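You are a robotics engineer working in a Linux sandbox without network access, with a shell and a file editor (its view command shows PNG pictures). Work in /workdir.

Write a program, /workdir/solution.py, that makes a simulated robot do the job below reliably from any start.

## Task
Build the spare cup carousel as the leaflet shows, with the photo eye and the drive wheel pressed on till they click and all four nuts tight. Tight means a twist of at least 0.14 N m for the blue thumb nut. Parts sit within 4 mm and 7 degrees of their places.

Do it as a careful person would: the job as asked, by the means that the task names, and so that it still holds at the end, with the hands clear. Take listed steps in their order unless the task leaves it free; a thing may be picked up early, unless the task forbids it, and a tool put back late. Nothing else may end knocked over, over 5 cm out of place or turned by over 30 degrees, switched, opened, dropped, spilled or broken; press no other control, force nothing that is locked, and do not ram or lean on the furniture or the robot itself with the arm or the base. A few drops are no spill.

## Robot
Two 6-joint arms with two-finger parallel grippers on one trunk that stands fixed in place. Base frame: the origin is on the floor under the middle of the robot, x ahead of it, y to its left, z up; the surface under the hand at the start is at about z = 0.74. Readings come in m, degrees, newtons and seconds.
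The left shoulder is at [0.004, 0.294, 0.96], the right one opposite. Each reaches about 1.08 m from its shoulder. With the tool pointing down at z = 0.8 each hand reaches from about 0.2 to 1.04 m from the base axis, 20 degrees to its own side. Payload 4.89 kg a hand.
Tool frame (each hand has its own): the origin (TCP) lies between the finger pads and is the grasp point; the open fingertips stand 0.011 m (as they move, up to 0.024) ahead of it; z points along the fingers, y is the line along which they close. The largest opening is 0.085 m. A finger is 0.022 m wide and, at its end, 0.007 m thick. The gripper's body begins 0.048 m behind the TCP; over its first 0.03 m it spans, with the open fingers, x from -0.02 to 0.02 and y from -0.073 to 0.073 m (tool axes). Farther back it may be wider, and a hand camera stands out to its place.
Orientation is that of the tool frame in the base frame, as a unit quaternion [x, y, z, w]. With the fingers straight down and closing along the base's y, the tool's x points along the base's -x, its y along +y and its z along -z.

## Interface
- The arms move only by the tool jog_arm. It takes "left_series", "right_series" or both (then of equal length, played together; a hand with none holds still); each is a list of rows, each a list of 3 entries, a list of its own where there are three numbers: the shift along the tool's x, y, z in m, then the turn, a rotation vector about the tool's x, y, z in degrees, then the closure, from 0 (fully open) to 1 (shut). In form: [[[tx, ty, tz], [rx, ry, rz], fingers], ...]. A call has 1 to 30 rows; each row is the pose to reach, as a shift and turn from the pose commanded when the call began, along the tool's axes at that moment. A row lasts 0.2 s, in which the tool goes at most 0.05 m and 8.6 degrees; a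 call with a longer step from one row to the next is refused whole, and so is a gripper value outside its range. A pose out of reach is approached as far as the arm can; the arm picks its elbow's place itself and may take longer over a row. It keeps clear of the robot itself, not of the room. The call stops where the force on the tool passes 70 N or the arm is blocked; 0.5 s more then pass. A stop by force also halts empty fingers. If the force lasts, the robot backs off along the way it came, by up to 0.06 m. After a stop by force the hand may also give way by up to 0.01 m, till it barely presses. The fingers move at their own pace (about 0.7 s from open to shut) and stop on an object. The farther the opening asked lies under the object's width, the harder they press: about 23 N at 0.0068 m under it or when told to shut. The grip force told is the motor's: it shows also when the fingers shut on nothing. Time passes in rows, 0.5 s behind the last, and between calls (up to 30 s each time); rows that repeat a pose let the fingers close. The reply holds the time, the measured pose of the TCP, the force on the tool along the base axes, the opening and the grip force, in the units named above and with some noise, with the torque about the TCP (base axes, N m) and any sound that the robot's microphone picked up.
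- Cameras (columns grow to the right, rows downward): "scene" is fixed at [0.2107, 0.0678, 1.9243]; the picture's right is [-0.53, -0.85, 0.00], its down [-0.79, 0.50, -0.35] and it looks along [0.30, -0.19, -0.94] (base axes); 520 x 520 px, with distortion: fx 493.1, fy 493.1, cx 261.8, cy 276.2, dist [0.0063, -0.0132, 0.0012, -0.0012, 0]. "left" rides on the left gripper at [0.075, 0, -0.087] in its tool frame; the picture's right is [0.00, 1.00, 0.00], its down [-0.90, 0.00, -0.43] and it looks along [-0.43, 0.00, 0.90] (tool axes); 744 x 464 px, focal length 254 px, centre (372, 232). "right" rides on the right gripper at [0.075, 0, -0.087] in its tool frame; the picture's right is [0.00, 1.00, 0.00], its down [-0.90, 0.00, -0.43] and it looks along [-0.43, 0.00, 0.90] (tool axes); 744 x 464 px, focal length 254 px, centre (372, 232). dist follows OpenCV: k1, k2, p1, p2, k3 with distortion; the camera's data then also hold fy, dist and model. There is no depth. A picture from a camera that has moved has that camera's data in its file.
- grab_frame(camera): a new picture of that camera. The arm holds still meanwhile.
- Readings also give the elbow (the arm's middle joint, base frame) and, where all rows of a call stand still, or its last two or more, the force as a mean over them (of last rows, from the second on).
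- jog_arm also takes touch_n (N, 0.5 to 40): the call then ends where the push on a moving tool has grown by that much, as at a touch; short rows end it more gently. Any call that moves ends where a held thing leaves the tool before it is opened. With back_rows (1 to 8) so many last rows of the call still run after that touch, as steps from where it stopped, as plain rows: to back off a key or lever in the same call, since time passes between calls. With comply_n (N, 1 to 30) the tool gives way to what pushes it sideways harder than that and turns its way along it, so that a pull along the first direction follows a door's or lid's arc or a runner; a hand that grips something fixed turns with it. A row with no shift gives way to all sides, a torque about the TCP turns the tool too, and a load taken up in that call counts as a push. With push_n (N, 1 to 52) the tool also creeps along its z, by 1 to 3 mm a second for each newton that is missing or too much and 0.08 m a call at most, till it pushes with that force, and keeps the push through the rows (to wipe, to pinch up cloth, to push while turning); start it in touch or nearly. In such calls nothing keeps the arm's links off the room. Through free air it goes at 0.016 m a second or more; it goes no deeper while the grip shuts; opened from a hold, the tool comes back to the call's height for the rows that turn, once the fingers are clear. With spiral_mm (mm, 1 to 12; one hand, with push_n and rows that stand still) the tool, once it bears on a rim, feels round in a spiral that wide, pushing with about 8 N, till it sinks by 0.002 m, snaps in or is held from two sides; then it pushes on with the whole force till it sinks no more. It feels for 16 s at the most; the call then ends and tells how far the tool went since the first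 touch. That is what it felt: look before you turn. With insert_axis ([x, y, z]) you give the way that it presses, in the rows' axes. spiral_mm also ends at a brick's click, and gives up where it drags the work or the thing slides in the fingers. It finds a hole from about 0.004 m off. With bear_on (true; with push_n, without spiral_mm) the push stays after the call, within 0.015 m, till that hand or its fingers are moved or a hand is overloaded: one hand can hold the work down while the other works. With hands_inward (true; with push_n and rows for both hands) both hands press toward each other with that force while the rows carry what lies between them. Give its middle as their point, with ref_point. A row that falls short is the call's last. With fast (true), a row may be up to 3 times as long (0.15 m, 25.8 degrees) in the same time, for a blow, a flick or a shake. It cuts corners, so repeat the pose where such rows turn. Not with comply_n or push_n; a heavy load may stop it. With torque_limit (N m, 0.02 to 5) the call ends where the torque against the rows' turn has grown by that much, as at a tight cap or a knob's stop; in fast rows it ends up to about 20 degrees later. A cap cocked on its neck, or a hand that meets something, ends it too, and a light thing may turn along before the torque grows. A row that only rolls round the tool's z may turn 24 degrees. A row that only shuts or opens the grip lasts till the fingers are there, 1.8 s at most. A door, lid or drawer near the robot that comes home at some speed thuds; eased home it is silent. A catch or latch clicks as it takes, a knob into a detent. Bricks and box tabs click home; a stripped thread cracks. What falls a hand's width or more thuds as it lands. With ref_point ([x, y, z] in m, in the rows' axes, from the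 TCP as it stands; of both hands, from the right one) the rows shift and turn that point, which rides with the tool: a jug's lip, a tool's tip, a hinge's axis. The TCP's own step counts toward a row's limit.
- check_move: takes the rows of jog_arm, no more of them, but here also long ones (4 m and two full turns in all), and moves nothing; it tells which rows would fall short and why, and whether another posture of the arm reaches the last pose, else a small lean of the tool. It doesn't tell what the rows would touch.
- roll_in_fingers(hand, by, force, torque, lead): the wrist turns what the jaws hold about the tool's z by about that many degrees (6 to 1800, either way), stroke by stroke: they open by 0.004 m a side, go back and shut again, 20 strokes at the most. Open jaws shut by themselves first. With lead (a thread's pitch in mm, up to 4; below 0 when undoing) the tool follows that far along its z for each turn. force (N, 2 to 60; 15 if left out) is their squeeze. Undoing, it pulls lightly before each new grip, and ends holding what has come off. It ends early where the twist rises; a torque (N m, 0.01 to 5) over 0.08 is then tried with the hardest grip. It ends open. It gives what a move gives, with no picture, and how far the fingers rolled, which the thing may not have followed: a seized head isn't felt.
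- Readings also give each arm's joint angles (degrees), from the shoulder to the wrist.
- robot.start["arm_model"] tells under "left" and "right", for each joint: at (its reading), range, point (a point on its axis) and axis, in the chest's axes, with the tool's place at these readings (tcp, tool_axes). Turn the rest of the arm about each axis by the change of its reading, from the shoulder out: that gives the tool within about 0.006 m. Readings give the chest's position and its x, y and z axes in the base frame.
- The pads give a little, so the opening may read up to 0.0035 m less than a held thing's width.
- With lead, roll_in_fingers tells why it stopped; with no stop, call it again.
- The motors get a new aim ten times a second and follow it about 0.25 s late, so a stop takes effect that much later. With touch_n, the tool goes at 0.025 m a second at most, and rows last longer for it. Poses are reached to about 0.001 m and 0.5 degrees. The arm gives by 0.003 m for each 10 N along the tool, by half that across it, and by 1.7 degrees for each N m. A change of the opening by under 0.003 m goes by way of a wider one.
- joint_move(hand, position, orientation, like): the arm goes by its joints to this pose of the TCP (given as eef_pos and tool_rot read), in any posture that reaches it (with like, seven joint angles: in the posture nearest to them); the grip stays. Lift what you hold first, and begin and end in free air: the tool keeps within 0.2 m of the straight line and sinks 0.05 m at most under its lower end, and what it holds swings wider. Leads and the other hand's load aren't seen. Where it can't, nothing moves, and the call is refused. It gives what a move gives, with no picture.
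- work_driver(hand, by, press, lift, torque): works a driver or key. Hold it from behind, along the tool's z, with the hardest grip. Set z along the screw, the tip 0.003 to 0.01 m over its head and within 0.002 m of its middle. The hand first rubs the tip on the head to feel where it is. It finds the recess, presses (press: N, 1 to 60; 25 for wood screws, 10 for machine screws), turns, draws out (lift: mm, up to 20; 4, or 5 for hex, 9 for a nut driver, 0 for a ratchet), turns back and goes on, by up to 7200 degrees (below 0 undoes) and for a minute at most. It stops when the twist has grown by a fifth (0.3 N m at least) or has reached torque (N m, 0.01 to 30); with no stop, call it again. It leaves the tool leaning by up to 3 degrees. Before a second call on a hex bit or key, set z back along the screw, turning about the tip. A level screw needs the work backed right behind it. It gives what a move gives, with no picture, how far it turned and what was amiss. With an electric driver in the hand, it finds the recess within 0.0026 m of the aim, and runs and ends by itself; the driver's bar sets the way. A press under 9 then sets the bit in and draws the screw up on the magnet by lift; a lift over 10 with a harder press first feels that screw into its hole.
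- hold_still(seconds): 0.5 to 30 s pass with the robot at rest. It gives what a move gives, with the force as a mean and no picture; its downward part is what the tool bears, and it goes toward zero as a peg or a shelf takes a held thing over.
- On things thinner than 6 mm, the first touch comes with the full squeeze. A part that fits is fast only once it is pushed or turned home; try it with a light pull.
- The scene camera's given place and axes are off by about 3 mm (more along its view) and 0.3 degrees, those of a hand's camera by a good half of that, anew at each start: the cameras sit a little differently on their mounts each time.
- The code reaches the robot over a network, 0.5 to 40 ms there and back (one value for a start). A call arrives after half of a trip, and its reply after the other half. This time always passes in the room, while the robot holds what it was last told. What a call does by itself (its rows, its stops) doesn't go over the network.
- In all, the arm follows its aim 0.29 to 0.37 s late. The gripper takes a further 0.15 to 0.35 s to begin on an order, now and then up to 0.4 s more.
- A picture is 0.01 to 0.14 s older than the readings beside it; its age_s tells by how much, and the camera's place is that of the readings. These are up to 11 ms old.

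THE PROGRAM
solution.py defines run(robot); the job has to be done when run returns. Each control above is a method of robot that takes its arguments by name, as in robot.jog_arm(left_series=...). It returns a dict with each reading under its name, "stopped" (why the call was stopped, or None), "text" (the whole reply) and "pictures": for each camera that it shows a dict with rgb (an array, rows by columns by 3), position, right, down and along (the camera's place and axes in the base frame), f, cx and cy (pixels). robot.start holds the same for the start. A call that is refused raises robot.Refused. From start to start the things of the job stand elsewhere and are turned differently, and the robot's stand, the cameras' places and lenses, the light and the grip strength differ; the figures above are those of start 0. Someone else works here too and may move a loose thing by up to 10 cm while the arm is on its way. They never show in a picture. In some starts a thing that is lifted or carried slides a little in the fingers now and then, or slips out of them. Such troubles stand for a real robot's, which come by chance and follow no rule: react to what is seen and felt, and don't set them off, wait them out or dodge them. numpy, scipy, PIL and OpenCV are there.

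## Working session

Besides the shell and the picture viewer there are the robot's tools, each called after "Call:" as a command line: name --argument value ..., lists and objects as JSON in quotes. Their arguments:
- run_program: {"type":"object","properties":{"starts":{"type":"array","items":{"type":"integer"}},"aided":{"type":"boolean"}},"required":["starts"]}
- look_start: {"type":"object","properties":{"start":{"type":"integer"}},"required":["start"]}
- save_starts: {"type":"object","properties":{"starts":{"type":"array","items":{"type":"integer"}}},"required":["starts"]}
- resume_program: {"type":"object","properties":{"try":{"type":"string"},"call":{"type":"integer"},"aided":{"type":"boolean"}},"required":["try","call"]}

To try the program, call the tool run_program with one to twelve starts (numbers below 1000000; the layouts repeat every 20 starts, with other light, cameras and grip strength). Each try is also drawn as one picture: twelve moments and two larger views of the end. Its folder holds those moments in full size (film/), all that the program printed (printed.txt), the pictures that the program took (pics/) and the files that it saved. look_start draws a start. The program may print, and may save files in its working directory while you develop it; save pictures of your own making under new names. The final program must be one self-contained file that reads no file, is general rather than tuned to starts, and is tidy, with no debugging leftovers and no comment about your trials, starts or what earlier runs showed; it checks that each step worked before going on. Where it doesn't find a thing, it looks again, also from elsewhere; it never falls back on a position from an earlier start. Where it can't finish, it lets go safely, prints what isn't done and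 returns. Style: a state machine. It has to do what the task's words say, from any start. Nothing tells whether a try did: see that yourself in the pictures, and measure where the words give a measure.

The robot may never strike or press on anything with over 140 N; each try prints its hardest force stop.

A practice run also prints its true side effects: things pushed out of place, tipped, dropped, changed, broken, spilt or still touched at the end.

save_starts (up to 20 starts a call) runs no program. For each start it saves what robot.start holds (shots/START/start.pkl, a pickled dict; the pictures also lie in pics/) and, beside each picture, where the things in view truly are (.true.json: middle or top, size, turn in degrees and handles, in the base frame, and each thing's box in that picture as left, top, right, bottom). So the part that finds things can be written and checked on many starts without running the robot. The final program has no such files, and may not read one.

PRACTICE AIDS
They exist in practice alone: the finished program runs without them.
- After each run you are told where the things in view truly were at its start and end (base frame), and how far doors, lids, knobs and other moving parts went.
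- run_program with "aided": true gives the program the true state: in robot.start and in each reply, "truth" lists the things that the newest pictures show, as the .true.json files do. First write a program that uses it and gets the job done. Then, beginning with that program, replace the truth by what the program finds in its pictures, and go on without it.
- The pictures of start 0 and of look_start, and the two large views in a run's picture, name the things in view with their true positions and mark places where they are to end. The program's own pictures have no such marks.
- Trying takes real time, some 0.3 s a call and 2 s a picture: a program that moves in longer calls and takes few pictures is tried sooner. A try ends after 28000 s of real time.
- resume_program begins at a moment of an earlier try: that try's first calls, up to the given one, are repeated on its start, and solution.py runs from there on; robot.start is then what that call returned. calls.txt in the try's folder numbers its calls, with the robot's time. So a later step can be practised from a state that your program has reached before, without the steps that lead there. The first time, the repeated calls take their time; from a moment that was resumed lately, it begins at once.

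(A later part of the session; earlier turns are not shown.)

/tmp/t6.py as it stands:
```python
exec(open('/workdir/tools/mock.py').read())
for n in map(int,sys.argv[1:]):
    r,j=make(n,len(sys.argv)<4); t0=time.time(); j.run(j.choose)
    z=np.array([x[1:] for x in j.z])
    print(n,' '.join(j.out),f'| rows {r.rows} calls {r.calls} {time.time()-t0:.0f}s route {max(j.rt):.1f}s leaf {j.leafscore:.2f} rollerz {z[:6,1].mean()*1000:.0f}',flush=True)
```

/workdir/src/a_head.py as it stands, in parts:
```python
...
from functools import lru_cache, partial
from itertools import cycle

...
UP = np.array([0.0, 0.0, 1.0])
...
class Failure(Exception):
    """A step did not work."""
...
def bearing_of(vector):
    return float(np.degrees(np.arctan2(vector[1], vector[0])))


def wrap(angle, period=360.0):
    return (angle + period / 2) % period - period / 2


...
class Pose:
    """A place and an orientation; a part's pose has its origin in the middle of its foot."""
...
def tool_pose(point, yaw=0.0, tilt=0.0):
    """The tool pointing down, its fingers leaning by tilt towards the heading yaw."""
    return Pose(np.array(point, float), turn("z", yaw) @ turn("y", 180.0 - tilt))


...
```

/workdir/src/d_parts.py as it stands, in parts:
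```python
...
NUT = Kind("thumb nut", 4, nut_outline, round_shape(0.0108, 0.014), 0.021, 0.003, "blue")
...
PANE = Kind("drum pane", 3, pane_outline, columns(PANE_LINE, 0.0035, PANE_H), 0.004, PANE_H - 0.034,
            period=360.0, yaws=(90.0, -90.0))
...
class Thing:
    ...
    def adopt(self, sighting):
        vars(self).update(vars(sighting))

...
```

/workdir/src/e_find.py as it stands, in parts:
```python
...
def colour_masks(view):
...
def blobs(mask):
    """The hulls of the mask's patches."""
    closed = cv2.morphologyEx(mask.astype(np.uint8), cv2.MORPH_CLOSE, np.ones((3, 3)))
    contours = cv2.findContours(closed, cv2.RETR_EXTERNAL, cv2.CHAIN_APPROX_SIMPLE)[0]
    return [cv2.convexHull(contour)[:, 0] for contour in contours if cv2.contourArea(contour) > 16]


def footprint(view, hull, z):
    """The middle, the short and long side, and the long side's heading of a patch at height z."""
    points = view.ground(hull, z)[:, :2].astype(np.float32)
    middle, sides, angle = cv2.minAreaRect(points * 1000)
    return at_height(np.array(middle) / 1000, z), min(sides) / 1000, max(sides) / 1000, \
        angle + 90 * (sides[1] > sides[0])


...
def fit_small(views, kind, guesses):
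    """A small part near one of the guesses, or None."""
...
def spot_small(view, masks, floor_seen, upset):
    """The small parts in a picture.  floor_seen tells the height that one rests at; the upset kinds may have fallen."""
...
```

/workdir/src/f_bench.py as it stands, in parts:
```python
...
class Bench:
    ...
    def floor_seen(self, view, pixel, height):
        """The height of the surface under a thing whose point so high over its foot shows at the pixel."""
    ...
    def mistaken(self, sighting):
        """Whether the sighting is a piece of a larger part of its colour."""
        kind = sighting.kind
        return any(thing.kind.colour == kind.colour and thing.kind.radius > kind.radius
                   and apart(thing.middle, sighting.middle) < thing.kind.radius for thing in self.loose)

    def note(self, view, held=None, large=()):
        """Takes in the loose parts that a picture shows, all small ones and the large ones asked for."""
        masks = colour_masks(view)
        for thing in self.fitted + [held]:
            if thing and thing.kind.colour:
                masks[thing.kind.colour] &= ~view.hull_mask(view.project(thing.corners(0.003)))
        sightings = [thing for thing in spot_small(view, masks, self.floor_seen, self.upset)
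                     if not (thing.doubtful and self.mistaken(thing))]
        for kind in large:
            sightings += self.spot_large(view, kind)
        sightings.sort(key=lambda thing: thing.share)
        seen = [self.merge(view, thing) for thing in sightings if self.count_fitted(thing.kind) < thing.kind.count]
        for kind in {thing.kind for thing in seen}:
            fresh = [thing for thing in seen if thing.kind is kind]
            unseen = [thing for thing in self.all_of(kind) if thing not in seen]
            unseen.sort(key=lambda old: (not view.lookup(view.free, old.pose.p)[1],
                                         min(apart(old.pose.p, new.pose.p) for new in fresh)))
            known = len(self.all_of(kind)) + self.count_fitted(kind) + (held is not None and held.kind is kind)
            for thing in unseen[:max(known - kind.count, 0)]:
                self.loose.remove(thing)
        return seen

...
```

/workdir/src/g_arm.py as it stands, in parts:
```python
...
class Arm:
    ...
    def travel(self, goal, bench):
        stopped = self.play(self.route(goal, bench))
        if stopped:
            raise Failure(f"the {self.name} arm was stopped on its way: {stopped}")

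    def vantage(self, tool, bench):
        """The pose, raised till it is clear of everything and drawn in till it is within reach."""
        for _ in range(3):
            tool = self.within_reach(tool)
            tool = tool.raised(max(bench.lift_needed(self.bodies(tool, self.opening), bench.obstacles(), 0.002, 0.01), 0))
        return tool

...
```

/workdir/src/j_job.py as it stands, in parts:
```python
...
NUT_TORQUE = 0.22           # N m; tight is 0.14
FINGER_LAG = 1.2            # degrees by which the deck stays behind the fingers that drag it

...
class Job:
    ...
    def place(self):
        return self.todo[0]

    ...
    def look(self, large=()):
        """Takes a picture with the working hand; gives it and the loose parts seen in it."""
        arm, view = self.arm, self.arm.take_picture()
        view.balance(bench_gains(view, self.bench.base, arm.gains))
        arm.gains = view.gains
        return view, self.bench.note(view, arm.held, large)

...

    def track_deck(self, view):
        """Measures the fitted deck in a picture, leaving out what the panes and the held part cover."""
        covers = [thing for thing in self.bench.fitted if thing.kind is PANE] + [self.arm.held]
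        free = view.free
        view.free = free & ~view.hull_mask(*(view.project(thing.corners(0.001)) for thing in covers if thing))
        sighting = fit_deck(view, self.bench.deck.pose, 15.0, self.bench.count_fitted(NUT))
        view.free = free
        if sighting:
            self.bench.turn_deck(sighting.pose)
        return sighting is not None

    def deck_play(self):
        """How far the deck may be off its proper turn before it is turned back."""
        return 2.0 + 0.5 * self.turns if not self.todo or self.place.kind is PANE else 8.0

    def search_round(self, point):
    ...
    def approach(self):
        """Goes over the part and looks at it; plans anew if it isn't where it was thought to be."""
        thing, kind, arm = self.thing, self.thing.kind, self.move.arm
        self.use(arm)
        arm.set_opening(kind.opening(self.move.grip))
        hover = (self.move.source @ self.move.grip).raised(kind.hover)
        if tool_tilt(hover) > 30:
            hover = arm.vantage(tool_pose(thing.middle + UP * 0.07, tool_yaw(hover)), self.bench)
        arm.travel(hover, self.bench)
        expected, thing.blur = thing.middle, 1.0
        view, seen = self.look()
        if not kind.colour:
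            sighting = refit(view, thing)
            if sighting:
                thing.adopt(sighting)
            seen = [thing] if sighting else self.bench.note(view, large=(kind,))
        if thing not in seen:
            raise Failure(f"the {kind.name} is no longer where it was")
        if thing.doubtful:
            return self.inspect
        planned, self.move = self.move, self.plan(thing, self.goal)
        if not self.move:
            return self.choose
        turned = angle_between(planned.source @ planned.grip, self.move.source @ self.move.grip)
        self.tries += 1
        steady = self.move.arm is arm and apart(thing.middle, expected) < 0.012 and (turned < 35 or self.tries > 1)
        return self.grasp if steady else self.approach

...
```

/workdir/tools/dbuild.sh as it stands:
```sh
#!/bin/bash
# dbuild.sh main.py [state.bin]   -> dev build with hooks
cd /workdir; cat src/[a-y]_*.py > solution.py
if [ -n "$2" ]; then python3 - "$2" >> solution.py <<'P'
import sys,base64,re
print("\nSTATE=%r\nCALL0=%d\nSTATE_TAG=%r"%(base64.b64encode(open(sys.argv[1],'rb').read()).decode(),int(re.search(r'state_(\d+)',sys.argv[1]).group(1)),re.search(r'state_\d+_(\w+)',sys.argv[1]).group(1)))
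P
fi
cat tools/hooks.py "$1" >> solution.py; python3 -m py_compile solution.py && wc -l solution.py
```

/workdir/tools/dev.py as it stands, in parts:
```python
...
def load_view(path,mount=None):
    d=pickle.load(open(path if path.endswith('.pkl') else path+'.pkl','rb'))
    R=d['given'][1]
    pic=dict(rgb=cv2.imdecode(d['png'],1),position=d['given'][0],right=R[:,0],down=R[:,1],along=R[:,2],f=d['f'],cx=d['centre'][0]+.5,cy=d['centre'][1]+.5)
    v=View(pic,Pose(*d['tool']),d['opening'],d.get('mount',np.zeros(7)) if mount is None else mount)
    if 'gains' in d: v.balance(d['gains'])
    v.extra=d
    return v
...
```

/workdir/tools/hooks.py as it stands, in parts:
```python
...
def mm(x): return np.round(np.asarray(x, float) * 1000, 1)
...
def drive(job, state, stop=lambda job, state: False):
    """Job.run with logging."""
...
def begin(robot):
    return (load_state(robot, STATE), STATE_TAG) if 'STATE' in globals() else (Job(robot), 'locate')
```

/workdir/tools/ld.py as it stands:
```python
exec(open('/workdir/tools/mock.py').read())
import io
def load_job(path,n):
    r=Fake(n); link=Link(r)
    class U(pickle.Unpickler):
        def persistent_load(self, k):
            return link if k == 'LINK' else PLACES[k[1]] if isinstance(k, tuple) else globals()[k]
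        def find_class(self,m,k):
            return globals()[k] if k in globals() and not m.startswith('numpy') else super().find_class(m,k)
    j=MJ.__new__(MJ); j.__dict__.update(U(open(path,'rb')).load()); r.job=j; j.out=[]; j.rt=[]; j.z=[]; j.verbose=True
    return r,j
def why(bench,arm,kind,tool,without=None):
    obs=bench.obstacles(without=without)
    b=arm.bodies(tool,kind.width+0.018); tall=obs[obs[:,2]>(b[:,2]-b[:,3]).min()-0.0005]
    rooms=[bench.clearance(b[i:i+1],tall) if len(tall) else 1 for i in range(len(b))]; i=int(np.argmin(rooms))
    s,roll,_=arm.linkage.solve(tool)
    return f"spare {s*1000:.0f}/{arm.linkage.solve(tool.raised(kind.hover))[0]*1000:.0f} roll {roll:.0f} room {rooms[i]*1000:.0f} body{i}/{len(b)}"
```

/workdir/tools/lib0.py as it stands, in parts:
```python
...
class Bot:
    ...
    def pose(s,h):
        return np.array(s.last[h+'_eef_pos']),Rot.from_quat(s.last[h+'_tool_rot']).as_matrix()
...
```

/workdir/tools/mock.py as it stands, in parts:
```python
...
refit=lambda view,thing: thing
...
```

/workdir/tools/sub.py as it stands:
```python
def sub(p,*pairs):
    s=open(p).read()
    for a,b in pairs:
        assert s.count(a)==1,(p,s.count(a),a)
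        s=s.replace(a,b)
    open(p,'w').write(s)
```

```bash
cd /workdir && cat > /tmp/a21.py <<'E'
exec(open('/workdir/tools/ld.py').read())
import glob
f=sorted(glob.glob('runs/020_start73/state_22*_choose.bin'))[-1]; print(f)
r,j=load_job(f,13); B=j.bench
v=load_view('runs/020_start73/v229'); m=colour_masks(v)
P=Pose(np.array([0.7637,0.0357,0.74]))
for h in blobs(m['blue']):
    px=(h.min(0)+h.max(0))/2; fl=B.floor_seen(v,px,0.007); print(px,fl, fl and [mm(x) for x in footprint(v,h,fl+0.007)[:3]])
t=fit_small([v],NUT,[P]); print(t and (mm(t.pose.p),t.share))
cv2.imwrite('view/a.png',cv2.cvtColor(v.rgb.astype(np.uint8),cv2.COLOR_RGB2BGR))
E
python3 /tmp/a21.py; grep -n "nut" runs/020_start62/log.txt | grep -v "^[0-9]*:--" | head; grep -n "^plan" runs/020_start62/log.txt | sed -n 13,18p
```

```text
runs/020_start73/state_226_choose.bin
[675.5 373.5] None None
[ 24.5 361. ] 0.74 [array([ 868.4, -247.1,  747. ]), np.float64(22.8), np.float64(47.6)]
[376. 256.] 0.74 [array([771.4,  36.9, 747. ]), np.float64(13.0), np.float64(20.8)]
(array([764.6,  36.2, 740. ]), 0.45588235294117646)
46:     thumb nut [ 973.6 -280.   740. ] 0 1.5 0.96
48:     thumb nut [ 791.  -376.5  740. ] 0 1.3 0.99
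50:     thumb nut [868.7  10.6 740. ] 0 1.0 0.9
51:     thumb nut [588.4 304.  740. ] 0 0.9 0.9
485:FAIL the thumb nut is no longer where it was
407:plan left tilt 0 cost 0.77 from [588.5 303.9 740. ] lean 0 FINAL
442:plan left tilt 0 cost 1.28 from [868.9  10.9 740. ] lean 0 FINAL
480:plan left tilt 0 cost 0.76 from [ 587.4 -168.   740. ] lean 0 FINAL
507:plan right tilt 0 cost 1.3 from [ 789.4 -377.2  740. ] lean 0 FINAL
544:plan right tilt 12 cost 1.8 from [ 974.1 -279.2  740. ] lean 0 STOPOVER [ 855.3 -105.5  740. ]
575:plan right tilt 0 cost 0.76 from [ 856.6 -104.   740. ] lean 0 FINAL
```

View /workdir/view/a.png

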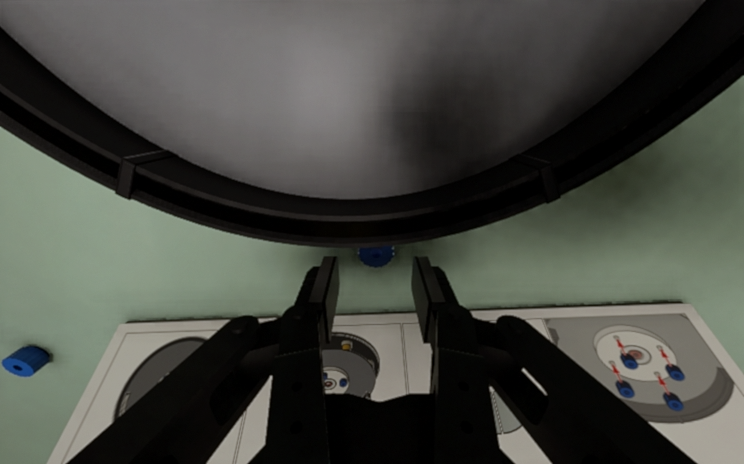

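```bash
cd /workdir && cat > /tmp/p.py <<'E'
exec(open('tools/sub.py').read())
sub('src/j_job.py',
('FINGER_LAG = 1.2 ','FINGER_LAG = 1.7 '),
('''        return 2.0 + 0.5 * self.turns if not self.todo or self.place.kind is PANE else 8.0
''','''        return 0.3 * self.turns + (0.9 if not self.todo else 2.0 if self.place.kind is PANE else 8.0)
'''),
('''    def track_deck(self, view):
''','''    def sees(self, thing):
        """Takes a picture; tells whether it shows the thing, whose place on the map is then renewed."""
        thing.blur = 1.0
        view, seen = self.look()
        if thing.kind.colour:
            return thing in seen
        sighting = refit(view, thing)
        if sighting:
            thing.adopt(sighting)
        return bool(sighting) or thing in self.bench.note(view, large=(thing.kind,))

    def track_deck(self, view):
'''),
('''        expected, thing.blur = thing.middle, 1.0
        view, seen = self.look()
        if not kind.colour:
            sighting = refit(view, thing)
            if sighting:
                thing.adopt(sighting)
            seen = [thing] if sighting else self.bench.note(view, large=(kind,))
        if thing not in seen:
            raise Failure(f"the {kind.name} is no longer where it was")
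''','''        expected, outward = thing.middle, bearing_of(thing.middle - arm.linkage.root)
        if not self.sees(thing):
            yaw = outward + np.clip(wrap(bearing_of(self.bench.base.p - expected) - outward), -140, 140)
            arm.travel(arm.vantage(tool_pose(thing.top + UP * 0.07, yaw), self.bench), self.bench)
            if not self.sees(thing):
                raise Failure(f"the {kind.name} is no longer where it was")
'''))
sub('src/f_bench.py',
('''        sightings = [thing for thing in spot_small(view, masks, self.floor_seen, self.upset)
                     if not (thing.doubtful and self.mistaken(thing))]
''','''        sightings = list(filterfalse(self.mistaken, spot_small(view, masks, self.floor_seen, self.upset)))
'''))
sub('src/a_head.py',('from itertools import cycle','from itertools import cycle, filterfalse'))
E
python3 /tmp/p.py && tools/build.sh && python3 /tmp/t6.py 13 && sed -n '/def approach/,/def grasp/p' src/j_job.py
```

```text
2121 solution.py
The carousel is built.
13 ro:29/34 ro:42/35 ro:41/37 ro:40/33 ro:40/31 ro:36/38 be:21/52 ey:27/36 mo:33/31 wh:26/31 deL:31/66 riL:24/79 nuL:38/40 nuL:19/62 nuL:34/38 nu:30/47 pa:43/70 pa:45/57 pa:34/46 | rows 1830 calls 219 52s route 1.8s leaf 2.80 rollerz 35
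    def approach(self):
        """Goes over the part and looks at it; plans anew if it isn't where it was thought to be."""
        thing, kind, arm = self.thing, self.thing.kind, self.move.arm
        self.use(arm)
        arm.set_opening(kind.opening(self.move.grip))
        hover = (self.move.source @ self.move.grip).raised(kind.hover)
        if tool_tilt(hover) > 30:
            hover = arm.vantage(tool_pose(thing.middle + UP * 0.07, tool_yaw(hover)), self.bench)
        arm.travel(hover, self.bench)
        expected, outward = thing.middle, bearing_of(thing.middle - arm.linkage.root)
        if not self.sees(thing):
            yaw = outward + np.clip(wrap(bearing_of(self.bench.base.p - expected) - outward), -140, 140)
            arm.travel(arm.vantage(tool_pose(thing.top + UP * 0.07, yaw), self.bench), self.bench)
            if not self.sees(thing):
                raise Failure(f"the {kind.name} is no longer where it was")
        if thing.doubtful:
            return self.inspect
        planned, self.move = self.move, self.plan(thing, self.goal)
        if not self.move:
            return self.choose
        turned = angle_between(planned.source @ planned.grip, self.move.source @ self.move.grip)
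        self.tries += 1
        steady = self.move.arm is arm and apart(thing.middle, expected) < 0.012 and (turned < 35 or self.tries > 1)
        return self.grasp if steady else self.approach

    def grasp(self):
```

```bash
cd /workdir && cat > /tmp/p.py <<'E'
exec(open('tools/sub.py').read())
sub('src/j_job.py',
('''        if not self.sees(thing):
            yaw = outward''','''        if not self.sees(thing):
            if thing not in self.bench.loose:
                return self.choose
            yaw = outward'''))
E
python3 /tmp/p.py; for d in runs/0*; do [ -f $d/log.txt ] || continue; n=$(grep -c -- "^-- carry" $d/log.txt); [ $n -gt 0 ] && echo "$(basename $d) lifts $n: $(awk '/^-- carry/{k++} /FAIL.*slipped/{printf "%s#%d ", $4=="slipped"?$3:$4, k}' $d/log.txt)"; done
```

```text
009_start7 lifts 5: 
010_start7 lifts 7: 
011_start8 lifts 3: 
012_start0 lifts 17: 
012_start1 lifts 17: 
013_start1 lifts 19: 
013_start2 lifts 15: 
013_start7 lifts 19: roller#6 
013_start8 lifts 19: roller#6 
014_start22 lifts 21: 
014_start24 lifts 9: eye#8 
014_start34 lifts 10: roller#1 roller#4 
014_start39 lifts 9: eye#8 
015_start0 lifts 10: 
015_start1 lifts 6: 
016_start0 lifts 23: nut#23 
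017_start0 lifts 2: 
018_start42 lifts 32: 
018_start54 lifts 5: 
018_start57 lifts 19: 
018_start59 lifts 30: roller#1 roller#11 roller#30 
019_start1 lifts 19: 
019_start57 lifts 7: 
020_start62 lifts 22: 
020_start73 lifts 20: roller#5 
020_start74 lifts 21: 
020_start79 lifts 24: 
```

```bash
cd /workdir && cat > /tmp/m2.py <<'E'
def run(robot):
    job,state=begin(robot); drive(job,state,lambda j,s:s=='choose' and len(j.todo)<=11)
E
tools/dbuild.sh /tmp/m2.py
```

```text
2225 solution.py
```

Call:
run_program --starts '[59,34,39,24,83,86,90,91,95,96]'

```text
start 59: the program ran to its end; ended at 387 s after 187 calls; force stops 0; side effects: none; picture: runs/021_start59/film.png
truly, at the start (base frame, m): yellow ball roller middle [0.637, -0.032, 0.76], turned 173.0 degrees; yellow ball roller middle [0.725, -0.16, 0.76], turned -167.0 degrees; yellow ball roller middle [0.587, -0.212, 0.76], turned -16.0 degrees; yellow ball roller middle [0.725, -0.314, 0.76], turned -19.0 degrees; yellow ball roller middle [1.0, -0.171, 0.76], turned -147.0 degrees; yellow ball roller middle [0.615, -0.149, 0.76], turned 142.0 degrees; ball bearing middle [0.713, -0.025, 0.747], turned -128.0 degrees; green gear motor middle [0.674, -0.216, 0.757], turned 98.0 degrees; carousel deck middle [0.737, 0.552, 0.758], turned 108.0 degrees; hub ring middle [0.866, -0.055, 0.746], turned 135.0 degrees; curved drum pane middle [0.845, -0.182, 0.825], turned 0.0 degrees; curved drum pane middle [0.845, -0.218, 0.825], turned 0.0 degrees; curved drum pane middle [0.845, -0.254, 0.825], turned 0.0 degrees; red photo eye middle [0.652, -0.294, 0.747], turned 43.0 degrees; orange drive wheel middle [0.867, -0.368, 0.747], turned -132.0 degrees; blue thumb nut middle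 [0.599, 0.103, 0.747], turned 57.0 degrees
truly, at the end (base frame, m): yellow ball roller middle [0.859, 0.174, 0.772], turned -171.0 degrees; yellow ball roller middle [0.688, 0.274, 0.772], turned -106.0 degrees; yellow ball roller middle [0.63, 0.174, 0.772], turned 14.0 degrees; yellow ball roller middle [0.687, 0.074, 0.772], turned 10.0 degrees; yellow ball roller middle [0.802, 0.074, 0.772], turned -177.0 degrees; yellow ball roller middle [0.802, 0.273, 0.772], turned 175.0 degrees; ball bearing middle [0.745, 0.174, 0.785], turned -159.0 degrees; green gear motor middle [0.674, -0.216, 0.757], turned 98.0 degrees; carousel deck middle [0.737, 0.552, 0.758], turned 108.0 degrees; hub ring middle [0.866, -0.055, 0.746], turned 135.0 degrees; curved drum pane middle [0.845, -0.182, 0.825], turned 0.0 degrees; curved drum pane middle [0.845, -0.218, 0.825], turned 0.0 degrees; curved drum pane middle [0.845, -0.254, 0.825], turned 0.0 degrees; red photo eye middle [0.745, 0.174, 0.801], turned 28.0 degrees; orange drive wheel middle [0.867, -0.368, 0.747], turned -132.0 degrees; blue thumb nut middle [0.599, 0.103, 0.747], turned 57.0 degrees
Mishap: the ball roller slipped out of the fingers
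Mishap: the ball roller slipped out of the fingers

start 34: the program ran to its end; ended at 310 s after 153 calls; force stops 0; side effects: none; picture: runs/021_start34/film.png
truly, at the start (base frame, m): yellow ball roller middle [0.672, -0.492, 0.76], turned 52.0 degrees; yellow ball roller middle [0.601, -0.361, 0.76], turned 52.0 degrees; yellow ball roller middle [0.531, -0.444, 0.76], turned 1.0 degrees; yellow ball roller middle [0.608, -0.314, 0.76], turned -74.0 degrees; yellow ball roller middle [0.604, -0.463, 0.76], turned 132.0 degrees; yellow ball roller middle [0.913, -0.345, 0.76], turned 155.0 degrees; ball bearing middle [0.555, -0.115, 0.747], turned -87.0 degrees; green gear motor middle [0.683, -0.377, 0.757], turned 85.0 degrees; carousel deck middle [0.693, 0.399, 0.758], turned 77.0 degrees; hub ring middle [0.794, -0.203, 0.746], turned 30.0 degrees; curved drum pane middle [0.795, -0.332, 0.825], turned 0.0 degrees; curved drum pane middle [0.795, -0.368, 0.825], turned 0.0 degrees; curved drum pane middle [0.795, -0.404, 0.825], turned 0.0 degrees; red photo eye middle [0.553, -0.352, 0.747], turned 124.0 degrees; orange drive wheel middle [0.587, -0.251, 0.747], turned 174.0 degrees; blue thumb nut middle [0.723, -0.473, 0.747], turned -35.0 degrees
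truly, at the end (base frame, m): yellow ball roller middle [0.638, -0.076, 0.772], turned 83.0 degrees; yellow ball roller middle [0.637, 0.124, 0.772], turned 46.0 degrees; yellow ball roller middle [0.81, 0.024, 0.772], turned -133.0 degrees; yellow ball roller middle [0.58, 0.024, 0.772], turned 177.0 degrees; yellow ball roller middle [0.753, -0.076, 0.772], turned -145.0 degrees; ball bearing middle [0.695, 0.024, 0.785], turned -87.0 degrees; green gear motor middle [0.683, -0.377, 0.757], turned 85.0 degrees; carousel deck middle [0.693, 0.399, 0.758], turned 77.0 degrees; hub ring middle [0.794, -0.203, 0.746], turned 30.0 degrees; curved drum pane middle [0.795, -0.332, 0.825], turned 0.0 degrees; curved drum pane middle [0.795, -0.368, 0.825], turned 0.0 degrees; curved drum pane middle [0.795, -0.404, 0.825], turned 0.0 degrees; red photo eye middle [0.695, 0.024, 0.801], turned 170.0 degrees; orange drive wheel middle [0.587, -0.251, 0.747], turned 174.0 degrees; blue thumb nut middle [0.723, -0.473, 0.747], turned -35.0 degrees; blue thumb nut middle [0.585, 0.184, 0.747], turned -78.0 degrees

start 39: the program ran to its end; ended at 433 s after 201 calls; force stops 0; side effects: none; picture: runs/021_start39/film.png
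truly, at the start (base frame, m): yellow ball roller middle [0.637, -0.032, 0.76], turned 173.0 degrees; yellow ball roller middle [0.725, -0.16, 0.76], turned -167.0 degrees; yellow ball roller middle [0.587, -0.212, 0.76], turned -16.0 degrees; yellow ball roller middle [0.725, -0.314, 0.76], turned -19.0 degrees; yellow ball roller middle [1.0, -0.171, 0.76], turned -147.0 degrees; yellow ball roller middle [0.615, -0.149, 0.76], turned 142.0 degrees; ball bearing middle [0.713, -0.025, 0.747], turned -128.0 degrees; green gear motor middle [0.674, -0.215, 0.757], turned 98.0 degrees; carousel deck middle [0.737, 0.552, 0.758], turned 108.0 degrees; hub ring middle [0.866, -0.055, 0.746], turned 135.0 degrees; curved drum pane middle [0.845, -0.182, 0.825], turned 0.0 degrees; curved drum pane middle [0.845, -0.218, 0.825], turned 0.0 degrees; curved drum pane middle [0.845, -0.254, 0.825], turned 0.0 degrees; red photo eye middle [0.652, -0.294, 0.747], turned 43.0 degrees; orange drive wheel middle [0.867, -0.367, 0.747], turned -132.0 degrees; blue thumb nut middle [0.599, 0.103, 0.747], turned 57.0 degrees
truly, at the end (base frame, m): yellow ball roller middle [0.859, 0.174, 0.772], turned -173.0 degrees; yellow ball roller middle [0.688, 0.274, 0.772], turned 38.0 degrees; yellow ball roller middle [0.631, 0.174, 0.772], turned 14.0 degrees; yellow ball roller middle [0.687, 0.075, 0.772], turned 11.0 degrees; yellow ball roller middle [0.803, 0.074, 0.772], turned -177.0 degrees; yellow ball roller middle [0.802, 0.274, 0.772], turned -143.0 degrees; ball bearing middle [0.745, 0.175, 0.785], turned -161.0 degrees; green gear motor middle [0.674, -0.215, 0.757], turned 98.0 degrees; carousel deck middle [0.737, 0.552, 0.758], turned 108.0 degrees; hub ring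 middle [0.866, -0.055, 0.746], turned 135.0 degrees; curved drum pane middle [0.845, -0.182, 0.825], turned 0.0 degrees; curved drum pane middle [0.845, -0.218, 0.825], turned 0.0 degrees; curved drum pane middle [0.845, -0.254, 0.825], turned 0.0 degrees; red photo eye middle [0.745, 0.174, 0.801], turned 28.0 degrees; orange drive wheel middle [0.867, -0.367, 0.747], turned -132.0 degrees; blue thumb nut middle [0.599, 0.103, 0.747], turned 57.0 degrees
Mishap: the ball roller slipped out of the fingers

start 24: the program ran to its end; ended at 305 s after 152 calls; force stops 0; side effects: none; picture: runs/021_start24/film.png
truly, at the start (base frame, m): yellow ball roller middle [0.447, -0.042, 0.76], turned 21.0 degrees; yellow ball roller middle [0.552, -0.198, 0.76], turned -71.0 degrees; yellow ball roller middle [0.461, -0.257, 0.76], turned 61.0 degrees; yellow ball roller middle [0.739, -0.431, 0.76], turned -66.0 degrees; yellow ball roller middle [0.655, -0.441, 0.76], turned 152.0 degrees; yellow ball roller middle [0.503, -0.184, 0.76], turned -93.0 degrees; ball bearing middle [0.577, -0.338, 0.747], turned -35.0 degrees; green gear motor middle [0.812, -0.247, 0.757], turned -155.0 degrees; carousel deck middle [0.532, 0.449, 0.758], turned -47.0 degrees; hub ring middle [0.729, -0.127, 0.746], turned 5.0 degrees; curved drum pane middle [0.695, -0.282, 0.825], turned 0.0 degrees; curved drum pane middle [0.695, -0.318, 0.825], turned 0.0 degrees; curved drum pane middle [0.695, -0.354, 0.825], turned 0.0 degrees; red photo eye middle [0.448, -0.335, 0.747], turned -162.0 degrees; orange drive wheel middle [0.588, -0.123, 0.747], turned -172.0 degrees; blue thumb nut middle [0.518, -0.13, 0.747], turned -109.0 degrees
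truly, at the end (base frame, m): yellow ball roller middle [0.71, 0.074, 0.772], turned 21.0 degrees; yellow ball roller middle [0.652, 0.174, 0.772], turned -26.0 degrees; yellow ball roller middle [0.479, 0.074, 0.772], turned 105.0 degrees; yellow ball roller middle [0.652, -0.025, 0.772], turned -95.0 degrees; yellow ball roller middle [0.537, -0.026, 0.772], turned 137.0 degrees; yellow ball roller middle [0.537, 0.173, 0.772], turned -62.0 degrees; ball bearing middle [0.595, 0.075, 0.785], turned -50.0 degrees; green gear motor middle [0.812, -0.247, 0.757], turned -155.0 degrees; carousel deck middle [0.532, 0.449, 0.758], turned -47.0 degrees; hub ring middle [0.729, -0.127, 0.746], turned 5.0 degrees; curved drum pane middle [0.695, -0.282, 0.825], turned 0.0 degrees; curved drum pane middle [0.695, -0.318, 0.825], turned 0.0 degrees; curved drum pane middle [0.695, -0.354, 0.825], turned 0.0 degrees; red photo eye middle [0.595, 0.074, 0.801], turned -119.0 degrees; orange drive wheel middle [0.588, -0.123, 0.747], turned -172.0 degrees; blue thumb nut middle [0.518, -0.13, 0.747], turned -109.0 degrees

start 83: the program ran to its end; ended at 285 s after 141 calls; force stops 0; side effects: none; picture: runs/021_start83/film.png
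truly, at the start (base frame, m): yellow ball roller middle [0.565, -0.466, 0.76], turned 52.0 degrees; yellow ball roller middle [0.46, -0.491, 0.76], turned -15.0 degrees; yellow ball roller middle [0.583, -0.34, 0.76], turned 88.0 degrees; yellow ball roller middle [0.471, -0.232, 0.76], turned -26.0 degrees; yellow ball roller middle [0.548, -0.166, 0.76], turned 136.0 degrees; yellow ball roller middle [0.565, -0.296, 0.76], turned -43.0 degrees; ball bearing middle [0.43, -0.069, 0.747], turned -69.0 degrees; green gear motor middle [0.749, -0.092, 0.757], turned 165.0 degrees; carousel deck middle [0.61, 0.397, 0.758], turned -65.0 degrees; hub ring middle [0.686, -0.218, 0.746], turned -19.0 degrees; curved drum pane middle [0.695, -0.332, 0.825], turned 0.0 degrees; curved drum pane middle [0.695, -0.368, 0.825], turned 0.0 degrees; curved drum pane middle [0.695, -0.404, 0.825], turned 0.0 degrees; red photo eye middle [0.474, -0.175, 0.747], turned 173.0 degrees; orange drive wheel middle [0.462, -0.4, 0.747], turned -75.0 degrees; blue thumb nut middle [0.448, -0.28, 0.747], turned -9.0 degrees
truly, at the end (base frame, m): yellow ball roller middle [0.48, 0.024, 0.772], turned 97.0 degrees; yellow ball roller middle [0.538, -0.076, 0.772], turned 45.0 degrees; yellow ball roller middle [0.652, -0.075, 0.772], turned 118.0 degrees; yellow ball roller middle [0.652, 0.124, 0.772], turned 4.0 degrees; yellow ball roller middle [0.71, 0.025, 0.772], turned 151.0 degrees; yellow ball roller middle [0.537, 0.123, 0.772], turned 62.0 degrees; ball bearing middle [0.595, 0.024, 0.785], turned -69.0 degrees; green gear motor middle [0.749, -0.092, 0.757], turned 165.0 degrees; carousel deck middle [0.61, 0.397, 0.758], turned -65.0 degrees; hub ring middle [0.686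, -0.218, 0.746], turned -19.0 degrees; curved drum pane middle [0.695, -0.332, 0.825], turned 0.0 degrees; curved drum pane middle [0.695, -0.368, 0.825], turned 0.0 degrees; curved drum pane middle [0.695, -0.404, 0.825], turned 0.0 degrees; red photo eye middle [0.595, 0.024, 0.801], turned -172.0 degrees; blue thumb nut middle [0.45, 0.16, 0.747], turned -55.0 degrees; blue thumb nut middle [0.788, 0.104, 0.747], turned -156.0 degrees

start 86: the program ran to its end; ended at 296 s after 149 calls; force stops 0; side effects: none; picture: runs/021_start86/film.png
truly, at the start (base frame, m): yellow ball roller middle [0.474, -0.195, 0.76], turned -55.0 degrees; yellow ball roller middle [0.552, -0.186, 0.76], turned -94.0 degrees; yellow ball roller middle [0.691, -0.523, 0.76], turned -70.0 degrees; yellow ball roller middle [0.479, -0.482, 0.76], turned -142.0 degrees; yellow ball roller middle [0.568, -0.494, 0.76], turned 81.0 degrees; yellow ball roller middle [0.623, -0.546, 0.76], turned -179.0 degrees; ball bearing middle [0.463, -0.257, 0.747], turned -74.0 degrees; green gear motor middle [0.614, -0.232, 0.757], turned -92.0 degrees; carousel deck middle [0.547, 0.324, 0.758], turned 80.0 degrees; hub ring middle [0.709, -0.286, 0.746], turned 91.0 degrees; curved drum pane middle [0.695, -0.382, 0.825], turned 0.0 degrees; curved drum pane middle [0.695, -0.418, 0.825], turned 0.0 degrees; curved drum pane middle [0.695, -0.454, 0.825], turned 0.0 degrees; red photo eye middle [0.456, 0.121, 0.747], turned -110.0 degrees; orange drive wheel middle [0.801, -0.054, 0.747], turned -3.0 degrees; blue thumb nut middle [0.44, -0.401, 0.747], turned 137.0 degrees
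truly, at the end (base frame, m): yellow ball roller middle [0.653, 0.074, 0.772], turned -40.0 degrees; yellow ball roller middle [0.71, -0.026, 0.772], turned -35.0 degrees; yellow ball roller middle [0.652, -0.125, 0.772], turned -100.0 degrees; yellow ball roller middle [0.538, 0.073, 0.772], turned -77.0 degrees; yellow ball roller middle [0.481, -0.026, 0.772], turned 126.0 degrees; yellow ball roller middle [0.537, -0.125, 0.772], turned -137.0 degrees; ball bearing middle [0.595, -0.026, 0.785], turned -49.0 degrees; green gear motor middle [0.614, -0.232, 0.757], turned -92.0 degrees; carousel deck middle [0.547, 0.324, 0.758], turned 80.0 degrees; hub ring middle [0.709, -0.286, 0.746], turned 91.0 degrees; curved drum pane middle [0.695, -0.382, 0.825], turned 0.0 degrees; curved drum pane middle [0.695, -0.418, 0.825], turned 0.0 degrees; curved drum pane middle [0.695, -0.454, 0.825], turned 0.0 degrees; red photo eye middle [0.595, -0.026, 0.801], turned -126.0 degrees; orange drive wheel middle [0.801, -0.054, 0.747], turned -3.0 degrees; blue thumb nut middle [0.511, -0.546, 0.747], turned -101.0 degrees

start 90: the program ran to its end; ended at 2780 s after 1132 calls; force stops 0; side effects: none; picture: runs/021_start90/film.png
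truly, at the start (base frame, m): yellow ball roller middle [0.645, -0.459, 0.76], turned -136.0 degrees; yellow ball roller middle [0.749, -0.292, 0.76], turned 33.0 degrees; yellow ball roller middle [0.95, -0.465, 0.76], turned 88.0 degrees; yellow ball roller middle [0.941, -0.343, 0.76], turned -106.0 degrees; yellow ball roller middle [0.645, -0.359, 0.76], turned 123.0 degrees; yellow ball roller middle [0.584, -0.482, 0.76], turned -18.0 degrees; ball bearing middle [0.582, -0.232, 0.747], turned -7.0 degrees; green gear motor middle [0.674, -0.222, 0.757], turned 175.0 degrees; carousel deck middle [0.707, 0.431, 0.758], turned 105.0 degrees; hub ring middle [0.83, -0.185, 0.746], turned 175.0 degrees; curved drum pane middle [0.795, -0.332, 0.825], turned 0.0 degrees; curved drum pane middle [0.795, -0.368, 0.825], turned 0.0 degrees; curved drum pane middle [0.795, -0.404, 0.825], turned 0.0 degrees; red photo eye middle [0.573, -0.117, 0.747], turned -99.0 degrees; orange drive wheel middle [0.549, -0.41, 0.747], turned 157.0 degrees; blue thumb nut middle [0.704, -0.442, 0.747], turned 73.0 degrees
truly, at the end (base frame, m): yellow ball roller middle [0.638, 0.124, 0.772], turned -90.0 degrees; yellow ball roller middle [0.749, -0.292, 0.76], turned 33.0 degrees; yellow ball roller middle [0.906, -0.357, 0.752], turned 52.0 degrees; yellow ball roller middle [0.81, 0.025, 0.772], turned -48.0 degrees; yellow ball roller middle [0.752, 0.124, 0.772], turned 168.0 degrees; yellow ball roller middle [0.58, 0.024, 0.772], turned 27.0 degrees; ball bearing middle [0.582, -0.232, 0.747], turned -7.0 degrees; green gear motor middle [0.674, -0.222, 0.757], turned 175.0 degrees; carousel deck middle [0.707, 0.431, 0.758], turned 105.0 degrees; hub ring middle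 [0.83, -0.185, 0.746], turned 175.0 degrees; curved drum pane middle [0.795, -0.332, 0.825], turned 0.0 degrees; curved drum pane middle [0.795, -0.368, 0.825], turned 0.0 degrees; curved drum pane middle [0.795, -0.404, 0.825], turned 0.0 degrees; red photo eye middle [0.573, -0.117, 0.747], turned -99.0 degrees; orange drive wheel middle [0.549, -0.41, 0.747], turned 157.0 degrees; blue thumb nut middle [0.704, -0.442, 0.747], turned 73.0 degrees
Mishap: the ball roller slipped out of the fingers
WALL

start 91: the program ran to its end; ended at 294 s after 148 calls; force stops 0; side effects: none; picture: runs/021_start91/film.png
truly, at the start (base frame, m): yellow ball roller middle [0.415, -0.054, 0.76], turned -26.0 degrees; yellow ball roller middle [0.497, -0.224, 0.76], turned 56.0 degrees; yellow ball roller middle [0.421, 0.028, 0.76], turned -40.0 degrees; yellow ball roller middle [0.42, -0.261, 0.76], turned -155.0 degrees; yellow ball roller middle [0.404, -0.141, 0.76], turned 30.0 degrees; yellow ball roller middle [0.676, -0.352, 0.76], turned 170.0 degrees; ball bearing middle [0.521, -0.054, 0.747], turned -36.0 degrees; green gear motor middle [0.493, -0.144, 0.757], turned 3.0 degrees; carousel deck middle [0.553, 0.574, 0.758], turned 128.0 degrees; hub ring middle [0.667, -0.049, 0.746], turned -123.0 degrees; curved drum pane middle [0.645, -0.182, 0.825], turned 0.0 degrees; curved drum pane middle [0.645, -0.218, 0.825], turned 0.0 degrees; curved drum pane middle [0.645, -0.254, 0.825], turned 0.0 degrees; red photo eye middle [0.395, 0.071, 0.747], turned -84.0 degrees; orange drive wheel middle [0.588, -0.329, 0.747], turned -33.0 degrees; blue thumb nut middle [0.483, -0.312, 0.747], turned 14.0 degrees
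truly, at the end (base frame, m): yellow ball roller middle [0.602, 0.274, 0.772], turned -11.0 degrees; yellow ball roller middle [0.43, 0.174, 0.772], turned 101.0 degrees; yellow ball roller middle [0.66, 0.174, 0.772], turned -55.0 degrees; yellow ball roller middle [0.488, 0.075, 0.772], turned -117.0 degrees; yellow ball roller middle [0.488, 0.274, 0.772], turned 60.0 degrees; yellow ball roller middle [0.602, 0.074, 0.772], turned -130.0 degrees; ball bearing middle [0.545, 0.174, 0.785], turned -22.0 degrees; carousel deck middle [0.553, 0.574, 0.758], turned 128.0 degrees; hub ring middle [0.667, -0.049, 0.746], turned -123.0 degrees; curved drum pane middle [0.645, -0.182, 0.825], turned 0.0 degrees; curved drum pane middle [0.645, -0.218, 0.825], turned 0.0 degrees; curved drum pane middle [0.645, -0.254, 0.825], turned 0.0 degrees; red photo eye middle [0.545, 0.174, 0.801], turned -70.0 degrees; orange drive wheel middle [0.588, -0.329, 0.747], turned -33.0 degrees; blue thumb nut middle [0.483, -0.312, 0.747], turned 14.0 degrees; blue thumb nut middle [0.477, 0.012, 0.747], turned 41.0 degrees

start 95: the program ran to its end; ended at 299 s after 142 calls; force stops 0; side effects: none; picture: runs/021_start95/film.png
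truly, at the start (base frame, m): yellow ball roller middle [0.598, -0.475, 0.76], turned 129.0 degrees; yellow ball roller middle [0.512, -0.523, 0.76], turned 96.0 degrees; yellow ball roller middle [0.395, -0.065, 0.76], turned -86.0 degrees; yellow ball roller middle [0.558, -0.526, 0.76], turned -157.0 degrees; yellow ball roller middle [0.787, -0.464, 0.76], turned -110.0 degrees; yellow ball roller middle [0.428, -0.387, 0.76], turned -51.0 degrees; ball bearing middle [0.391, -0.248, 0.747], turned -141.0 degrees; green gear motor middle [0.41, -0.148, 0.757], turned -94.0 degrees; carousel deck middle [0.525, 0.402, 0.758], turned 135.0 degrees; hub ring middle [0.627, -0.177, 0.746], turned 7.0 degrees; curved drum pane middle [0.645, -0.332, 0.825], turned 0.0 degrees; curved drum pane middle [0.645, -0.368, 0.825], turned 0.0 degrees; curved drum pane middle [0.645, -0.404, 0.825], turned 0.0 degrees; red photo eye middle [0.416, -0.336, 0.747], turned -91.0 degrees; orange drive wheel middle [0.487, -0.213, 0.747], turned 10.0 degrees; blue thumb nut middle [0.738, -0.194, 0.747], turned -149.0 degrees
truly, at the end (base frame, m): yellow ball roller middle [0.487, -0.075, 0.772], turned 130.0 degrees; yellow ball roller middle [0.487, 0.123, 0.772], turned 141.0 degrees; yellow ball roller middle [0.66, 0.024, 0.772], turned -116.0 degrees; yellow ball roller middle [0.43, 0.025, 0.772], turned -142.0 degrees; yellow ball roller middle [0.602, -0.076, 0.772], turned -95.0 degrees; yellow ball roller middle [0.602, 0.124, 0.772], turned -6.0 degrees; ball bearing middle [0.545, 0.024, 0.785], turned -140.0 degrees; green gear motor middle [0.41, -0.148, 0.757], turned -94.0 degrees; carousel deck middle [0.525, 0.402, 0.758], turned 135.0 degrees; hub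 ring middle [0.627, -0.177, 0.746], turned 7.0 degrees; curved drum pane middle [0.645, -0.332, 0.825], turned 0.0 degrees; curved drum pane middle [0.645, -0.368, 0.825], turned 0.0 degrees; curved drum pane middle [0.645, -0.404, 0.825], turned 0.0 degrees; red photo eye middle [0.545, 0.024, 0.801], turned -45.0 degrees; blue thumb nut middle [0.738, -0.194, 0.747], turned -149.0 degrees; blue thumb nut middle [0.788, -0.216, 0.747], turned 94.0 degrees

start 96: the program ran to its end; ended at 289 s after 148 calls; force stops 0; side effects: none; picture: runs/021_start96/film.png
truly, at the start (base frame, m): yellow ball roller middle [0.567, -0.314, 0.76], turned 143.0 degrees; yellow ball roller middle [0.646, -0.574, 0.76], turned 88.0 degrees; yellow ball roller middle [0.517, -0.43, 0.76], turned -118.0 degrees; yellow ball roller middle [0.491, -0.229, 0.76], turned 75.0 degrees; yellow ball roller middle [0.529, -0.524, 0.76], turned 49.0 degrees; yellow ball roller middle [0.498, -0.165, 0.76], turned -18.0 degrees; ball bearing middle [0.799, -0.107, 0.747], turned 116.0 degrees; green gear motor middle [0.606, -0.217, 0.757], turned 21.0 degrees; carousel deck middle [0.699, 0.317, 0.758], turned 91.0 degrees; hub ring middle [0.74, -0.271, 0.746], turned -70.0 degrees; curved drum pane middle [0.745, -0.382, 0.825], turned 0.0 degrees; curved drum pane middle [0.745, -0.418, 0.825], turned 0.0 degrees; curved drum pane middle [0.745, -0.454, 0.825], turned 0.0 degrees; red photo eye middle [0.536, -0.215, 0.747], turned -14.0 degrees; orange drive wheel middle [0.913, -0.274, 0.747], turned -86.0 degrees; blue thumb nut middle [0.51, -0.296, 0.747], turned -101.0 degrees
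truly, at the end (base frame, m): yellow ball roller middle [0.588, 0.074, 0.772], turned 174.0 degrees; yellow ball roller middle [0.703, -0.126, 0.772], turned 134.0 degrees; yellow ball roller middle [0.53, -0.025, 0.772], turned -72.0 degrees; yellow ball roller middle [0.703, 0.074, 0.772], turned 106.0 degrees; yellow ball roller middle [0.588, -0.126, 0.772], turned 95.0 degrees; yellow ball roller middle [0.76, -0.025, 0.772], turned -48.0 degrees; ball bearing middle [0.645, -0.026, 0.785], turned 176.0 degrees; green gear motor middle [0.606, -0.217, 0.757], turned 21.0 degrees; carousel deck middle [0.699, 0.317, 0.758], turned 91.0 degrees; hub ring middle [0.74, -0.271, 0.746], turned -70.0 degrees; red photo eye middle [0.645, -0.026, 0.801], turned 16.0 degrees; orange drive wheel middle [0.913, -0.274, 0.747], turned -86.0 degrees; blue thumb nut middle [0.473, 0.026, 0.747], turned -85.0 degrees; blue thumb nut middle [0.839, 0.125, 0.747], turned -110.0 degrees; carousel leaflet middle [0.982, 0.04, 0.873], turned -85.0 degrees
```

```bash
cd /workdir && ls runs | tail -11 && for s in 59 39; do echo == $s; tools/sum.sh runs/021_start$s | cut -c1-220; done; echo == 90; grep -- "^--\|^plan\|^FAIL\|^lies\|^missing" runs/021_start90/log.txt | sed -n '/FAIL/,$p' | head -70 | cut -c1-150
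```

```text
020_start79
021_start24
021_start34
021_start39
021_start59
021_start83
021_start86
021_start90
021_start91
021_start95
021_start96
== 59
 s[0.9 1.2 0] 0.1 0.78 cal0.99 ddeck NONE ddeck NONE cal0.99
roll0 l0 (636,-33) h[0.5 0.1 0]0.8 t[0.7 0.1 12] s[-0.5 -0.3 0] 0.0 0.62
roll1 l0 (615,-149) FAIL the ball roller slipped out of the fingers <search>
roll1 l0 (616,59) h[0.8 0.3 0]0.86 t[0 1 11.4] s[0 -0.5 0] 0.0 0.63
roll2 l0 (726,-161) h[0.2 0 0]0.84 t[-0.2 0.3 0.5] s[0.1 0.1 0] 0.0 0.59
roll3 l0 (585,-212) h[-0.1 0.4 0]0.74 t[-0.2 -0.7 -0.3] s[-0.6 -1.1 0] 0.0 0.59
roll4 r0 (726,-315) FAIL the ball roller slipped out of the fingers <search>
roll4 r0 (708,-136) h[0.8 -1.2 0]0.87 t[-0.8 0 0.1] s[-0.3 0.4 0] 0.0 0.66
roll5 r24 (1001,-172) h[-0.8 -0.5 0.4]0.69 t[0.2 -0.1 -0.2] s[0.8 -0.1 0] 0.0 0.57
bear6 r0 (713,-26) h[0.4 -0.6 0]0.69 t[-0.1 -0.4 0.6] s[0.4 -0.2 0] 0.0 0.93
eye7 r0 (652,-295) h[0.1 -0.4 0]0.4 (snap) t[-0.7 0 0.3] s[0.2 0.3 0] 0.0 0.85
== 39
 s[0.8 0.4 0] 2.2 1.0 cal0.99 ddeck NONE ddeck NONE cal0.99
roll0 l0 (635,-32) h[0.4 0.1 0]0.77 t[-0.3 0.7 0.2] s[0.6 0.5 0] 0.0 0.62
roll1 l0 (614,-150) h[1.3 -0.1 0]0.69 t[0.4 0.4 11.1] s[-0.3 0.3 0] 0.0 0.56
roll2 l0 (726,-161) FAIL the ball roller slipped out of the fingers <search> missing [] [('ball roller', array([720.4, -248.6, 752]), 90.0)]
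roll2 r24 (723,-246) 90S [676.4 -113.4 752]
roll2 r-45 (676,-116) 90S [666.5 -83.3 740]
roll2 l0 (667,-83) h[0.8 0.3 0]0.8 t[0.3 0 0.1] s[0.6 -0.2 0] 0.0 0.67
roll3 l0 (585,-213) h[1 0.2 0]0.93 t[1.2 -0.3 0] s[1.6 -0.5 0] 0.0 0.62
roll4 r0 (725,-314) h[0.6 0.1 0]0.9 t[-0.1 0.2 -0.2] s[0.6 0.4 0] 0.0 0.64
roll5 r24 (1002,-171) h[0.4 0.6 -0.2]0.94 t[0.8 0.3 12] s[2 0.5 0] 0.0 0.58
bear6 r0 (712,-24) h[2 0.8 0]0.3 t[0.1 0.1 4] s[0.4 1.1 0] 0.0 0.83
eye7 r0 (653,-293) h[0.1 0 0]0.41 (snap) t[-0.2 -0.1 0.4] s[0.2 0.5 0] 0.0 0.96
== 90
FAIL the ball roller slipped out of the fingers
-- recover ball roller 4
-- choose ball roller 4 wall 9585
-- search ball roller 4
missing [] [('ball roller', array([ 923. , -370.8,  752. ]), 90.0)]
-- choose ball roller 4 wall 9589
-- inspect ball roller 4
lies [ 904.8 -357.4  752. ] 90.0 142 0.76 True
-- choose ball roller 4 wall 9606
plan right tilt 12 cost 3.28 from [ 920.5 -369.8  752. ] lean 90 STOPOVER [ 857.3 -103.7  752. ]
-- approach ball roller 4
-- inspect ball roller 4
lies [ 904.7 -357.2  752. ] 90.0 142 0.74 True
-- choose ball roller 4 wall 9633
plan right tilt 12 cost 3.28 from [ 920.4 -369.5  752. ] lean 90 STOPOVER [ 857.3 -103.7  752. ]
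-- approach ball roller 4
-- inspect ball roller 4
lies [ 904.9 -357.3  752. ] 90.0 142 0.75 True
-- choose ball roller 4 wall 9660
plan right tilt 12 cost 3.27 from [ 920.6 -369.7  752. ] lean 90 STOPOVER [ 857.3 -103.7  752. ]
-- approach ball roller 4
-- inspect ball roller 4
lies [ 905.2 -357.3  752. ] 90.0 142 0.75 True
-- choose ball roller 4 wall 9685
plan right tilt 12 cost 3.25 from [ 920.9 -369.7  752. ] lean 90 STOPOVER [ 857.3 -103.7  752. ]
-- approach ball roller 4
-- inspect ball roller 4
lies [ 904.8 -357.3  752. ] 90.0 142 0.76 True
-- choose ball roller 4 wall 9710
plan right tilt 12 cost 3.28 from [ 920.5 -369.7  752. ] lean 90 STOPOVER [ 857.3 -103.7  752. ]
-- approach ball roller 4
-- inspect ball roller 4
lies [ 904.8 -357.3  752. ] 90.0 142 0.76 True
-- choose ball roller 4 wall 9733
plan right tilt 12 cost 3.27 from [ 920.6 -369.7  752. ] lean 90 STOPOVER [ 857.3 -103.7  752. ]
-- approach ball roller 4
-- inspect ball roller 4
lies [ 905.1 -357.3  752. ] 90.0 142 0.76 True
-- choose ball roller 4 wall 9758
plan right tilt 12 cost 3.26 from [ 920.8 -369.7  752. ] lean 90 STOPOVER [ 857.3 -103.7  752. ]
-- approach ball roller 4
-- inspect ball roller 4
lies [ 904.9 -357.4  752. ] 90.0 142 0.74 True
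-- choose ball roller 4 wall 9783
plan right tilt 12 cost 3.26 from [ 920.7 -369.8  752. ] lean 90 STOPOVER [ 857.3 -103.7  752. ]
-- approach ball roller 4
-- inspect ball roller 4
lies [ 904.8 -357.4  752. ] 90.0 142 0.75 True
-- choose ball roller 4 wall 9810
plan right tilt 12 cost 3.28 from [ 920.5 -369.7  752. ] lean 90 STOPOVER [ 857.3 -103.7  752. ]
-- approach ball roller 4
-- inspect ball roller 4
lies [ 905.  -357.2  752. ] 90.0 142 0.76 True
-- choose ball roller 4 wall 9839
plan right tilt 12 cost 3.27 from [ 920.7 -369.6  752. ] lean 90 STOPOVER [ 857.3 -103.7  752. ]
-- approach ball roller 4
-- inspect ball roller 4
lies [ 904.8 -357.2  752. ] 90.0 142 0.77 True
-- choose ball roller 4 wall 9863
plan right tilt 12 cost 3.29 from [ 920.5 -369.6  752. ] lean 90 STOPOVER [ 857.3 -103.7  752. ]
-- approach ball roller 4
-- inspect ball roller 4
lies [ 905.1 -357.2  752. ] 90.0 142 0.76 True
-- choose ball roller 4 wall 9888
plan right tilt 12 cost 3.27 from [ 920.7 -369.7  752. ] lean 90 STOPOVER [ 857.3 -103.7  752. ]
-- approach ball roller 4
-- inspect ball roller 4
lies [ 904.9 -357.1  752. ] 90.0 142 0.67 True
-- choose ball roller 4 wall 9914
plan right tilt 12 cost 3.28 from [ 920.6 -369.5  752. ] lean 90 STOPOVER [ 857.3 -103.7  752. ]
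```

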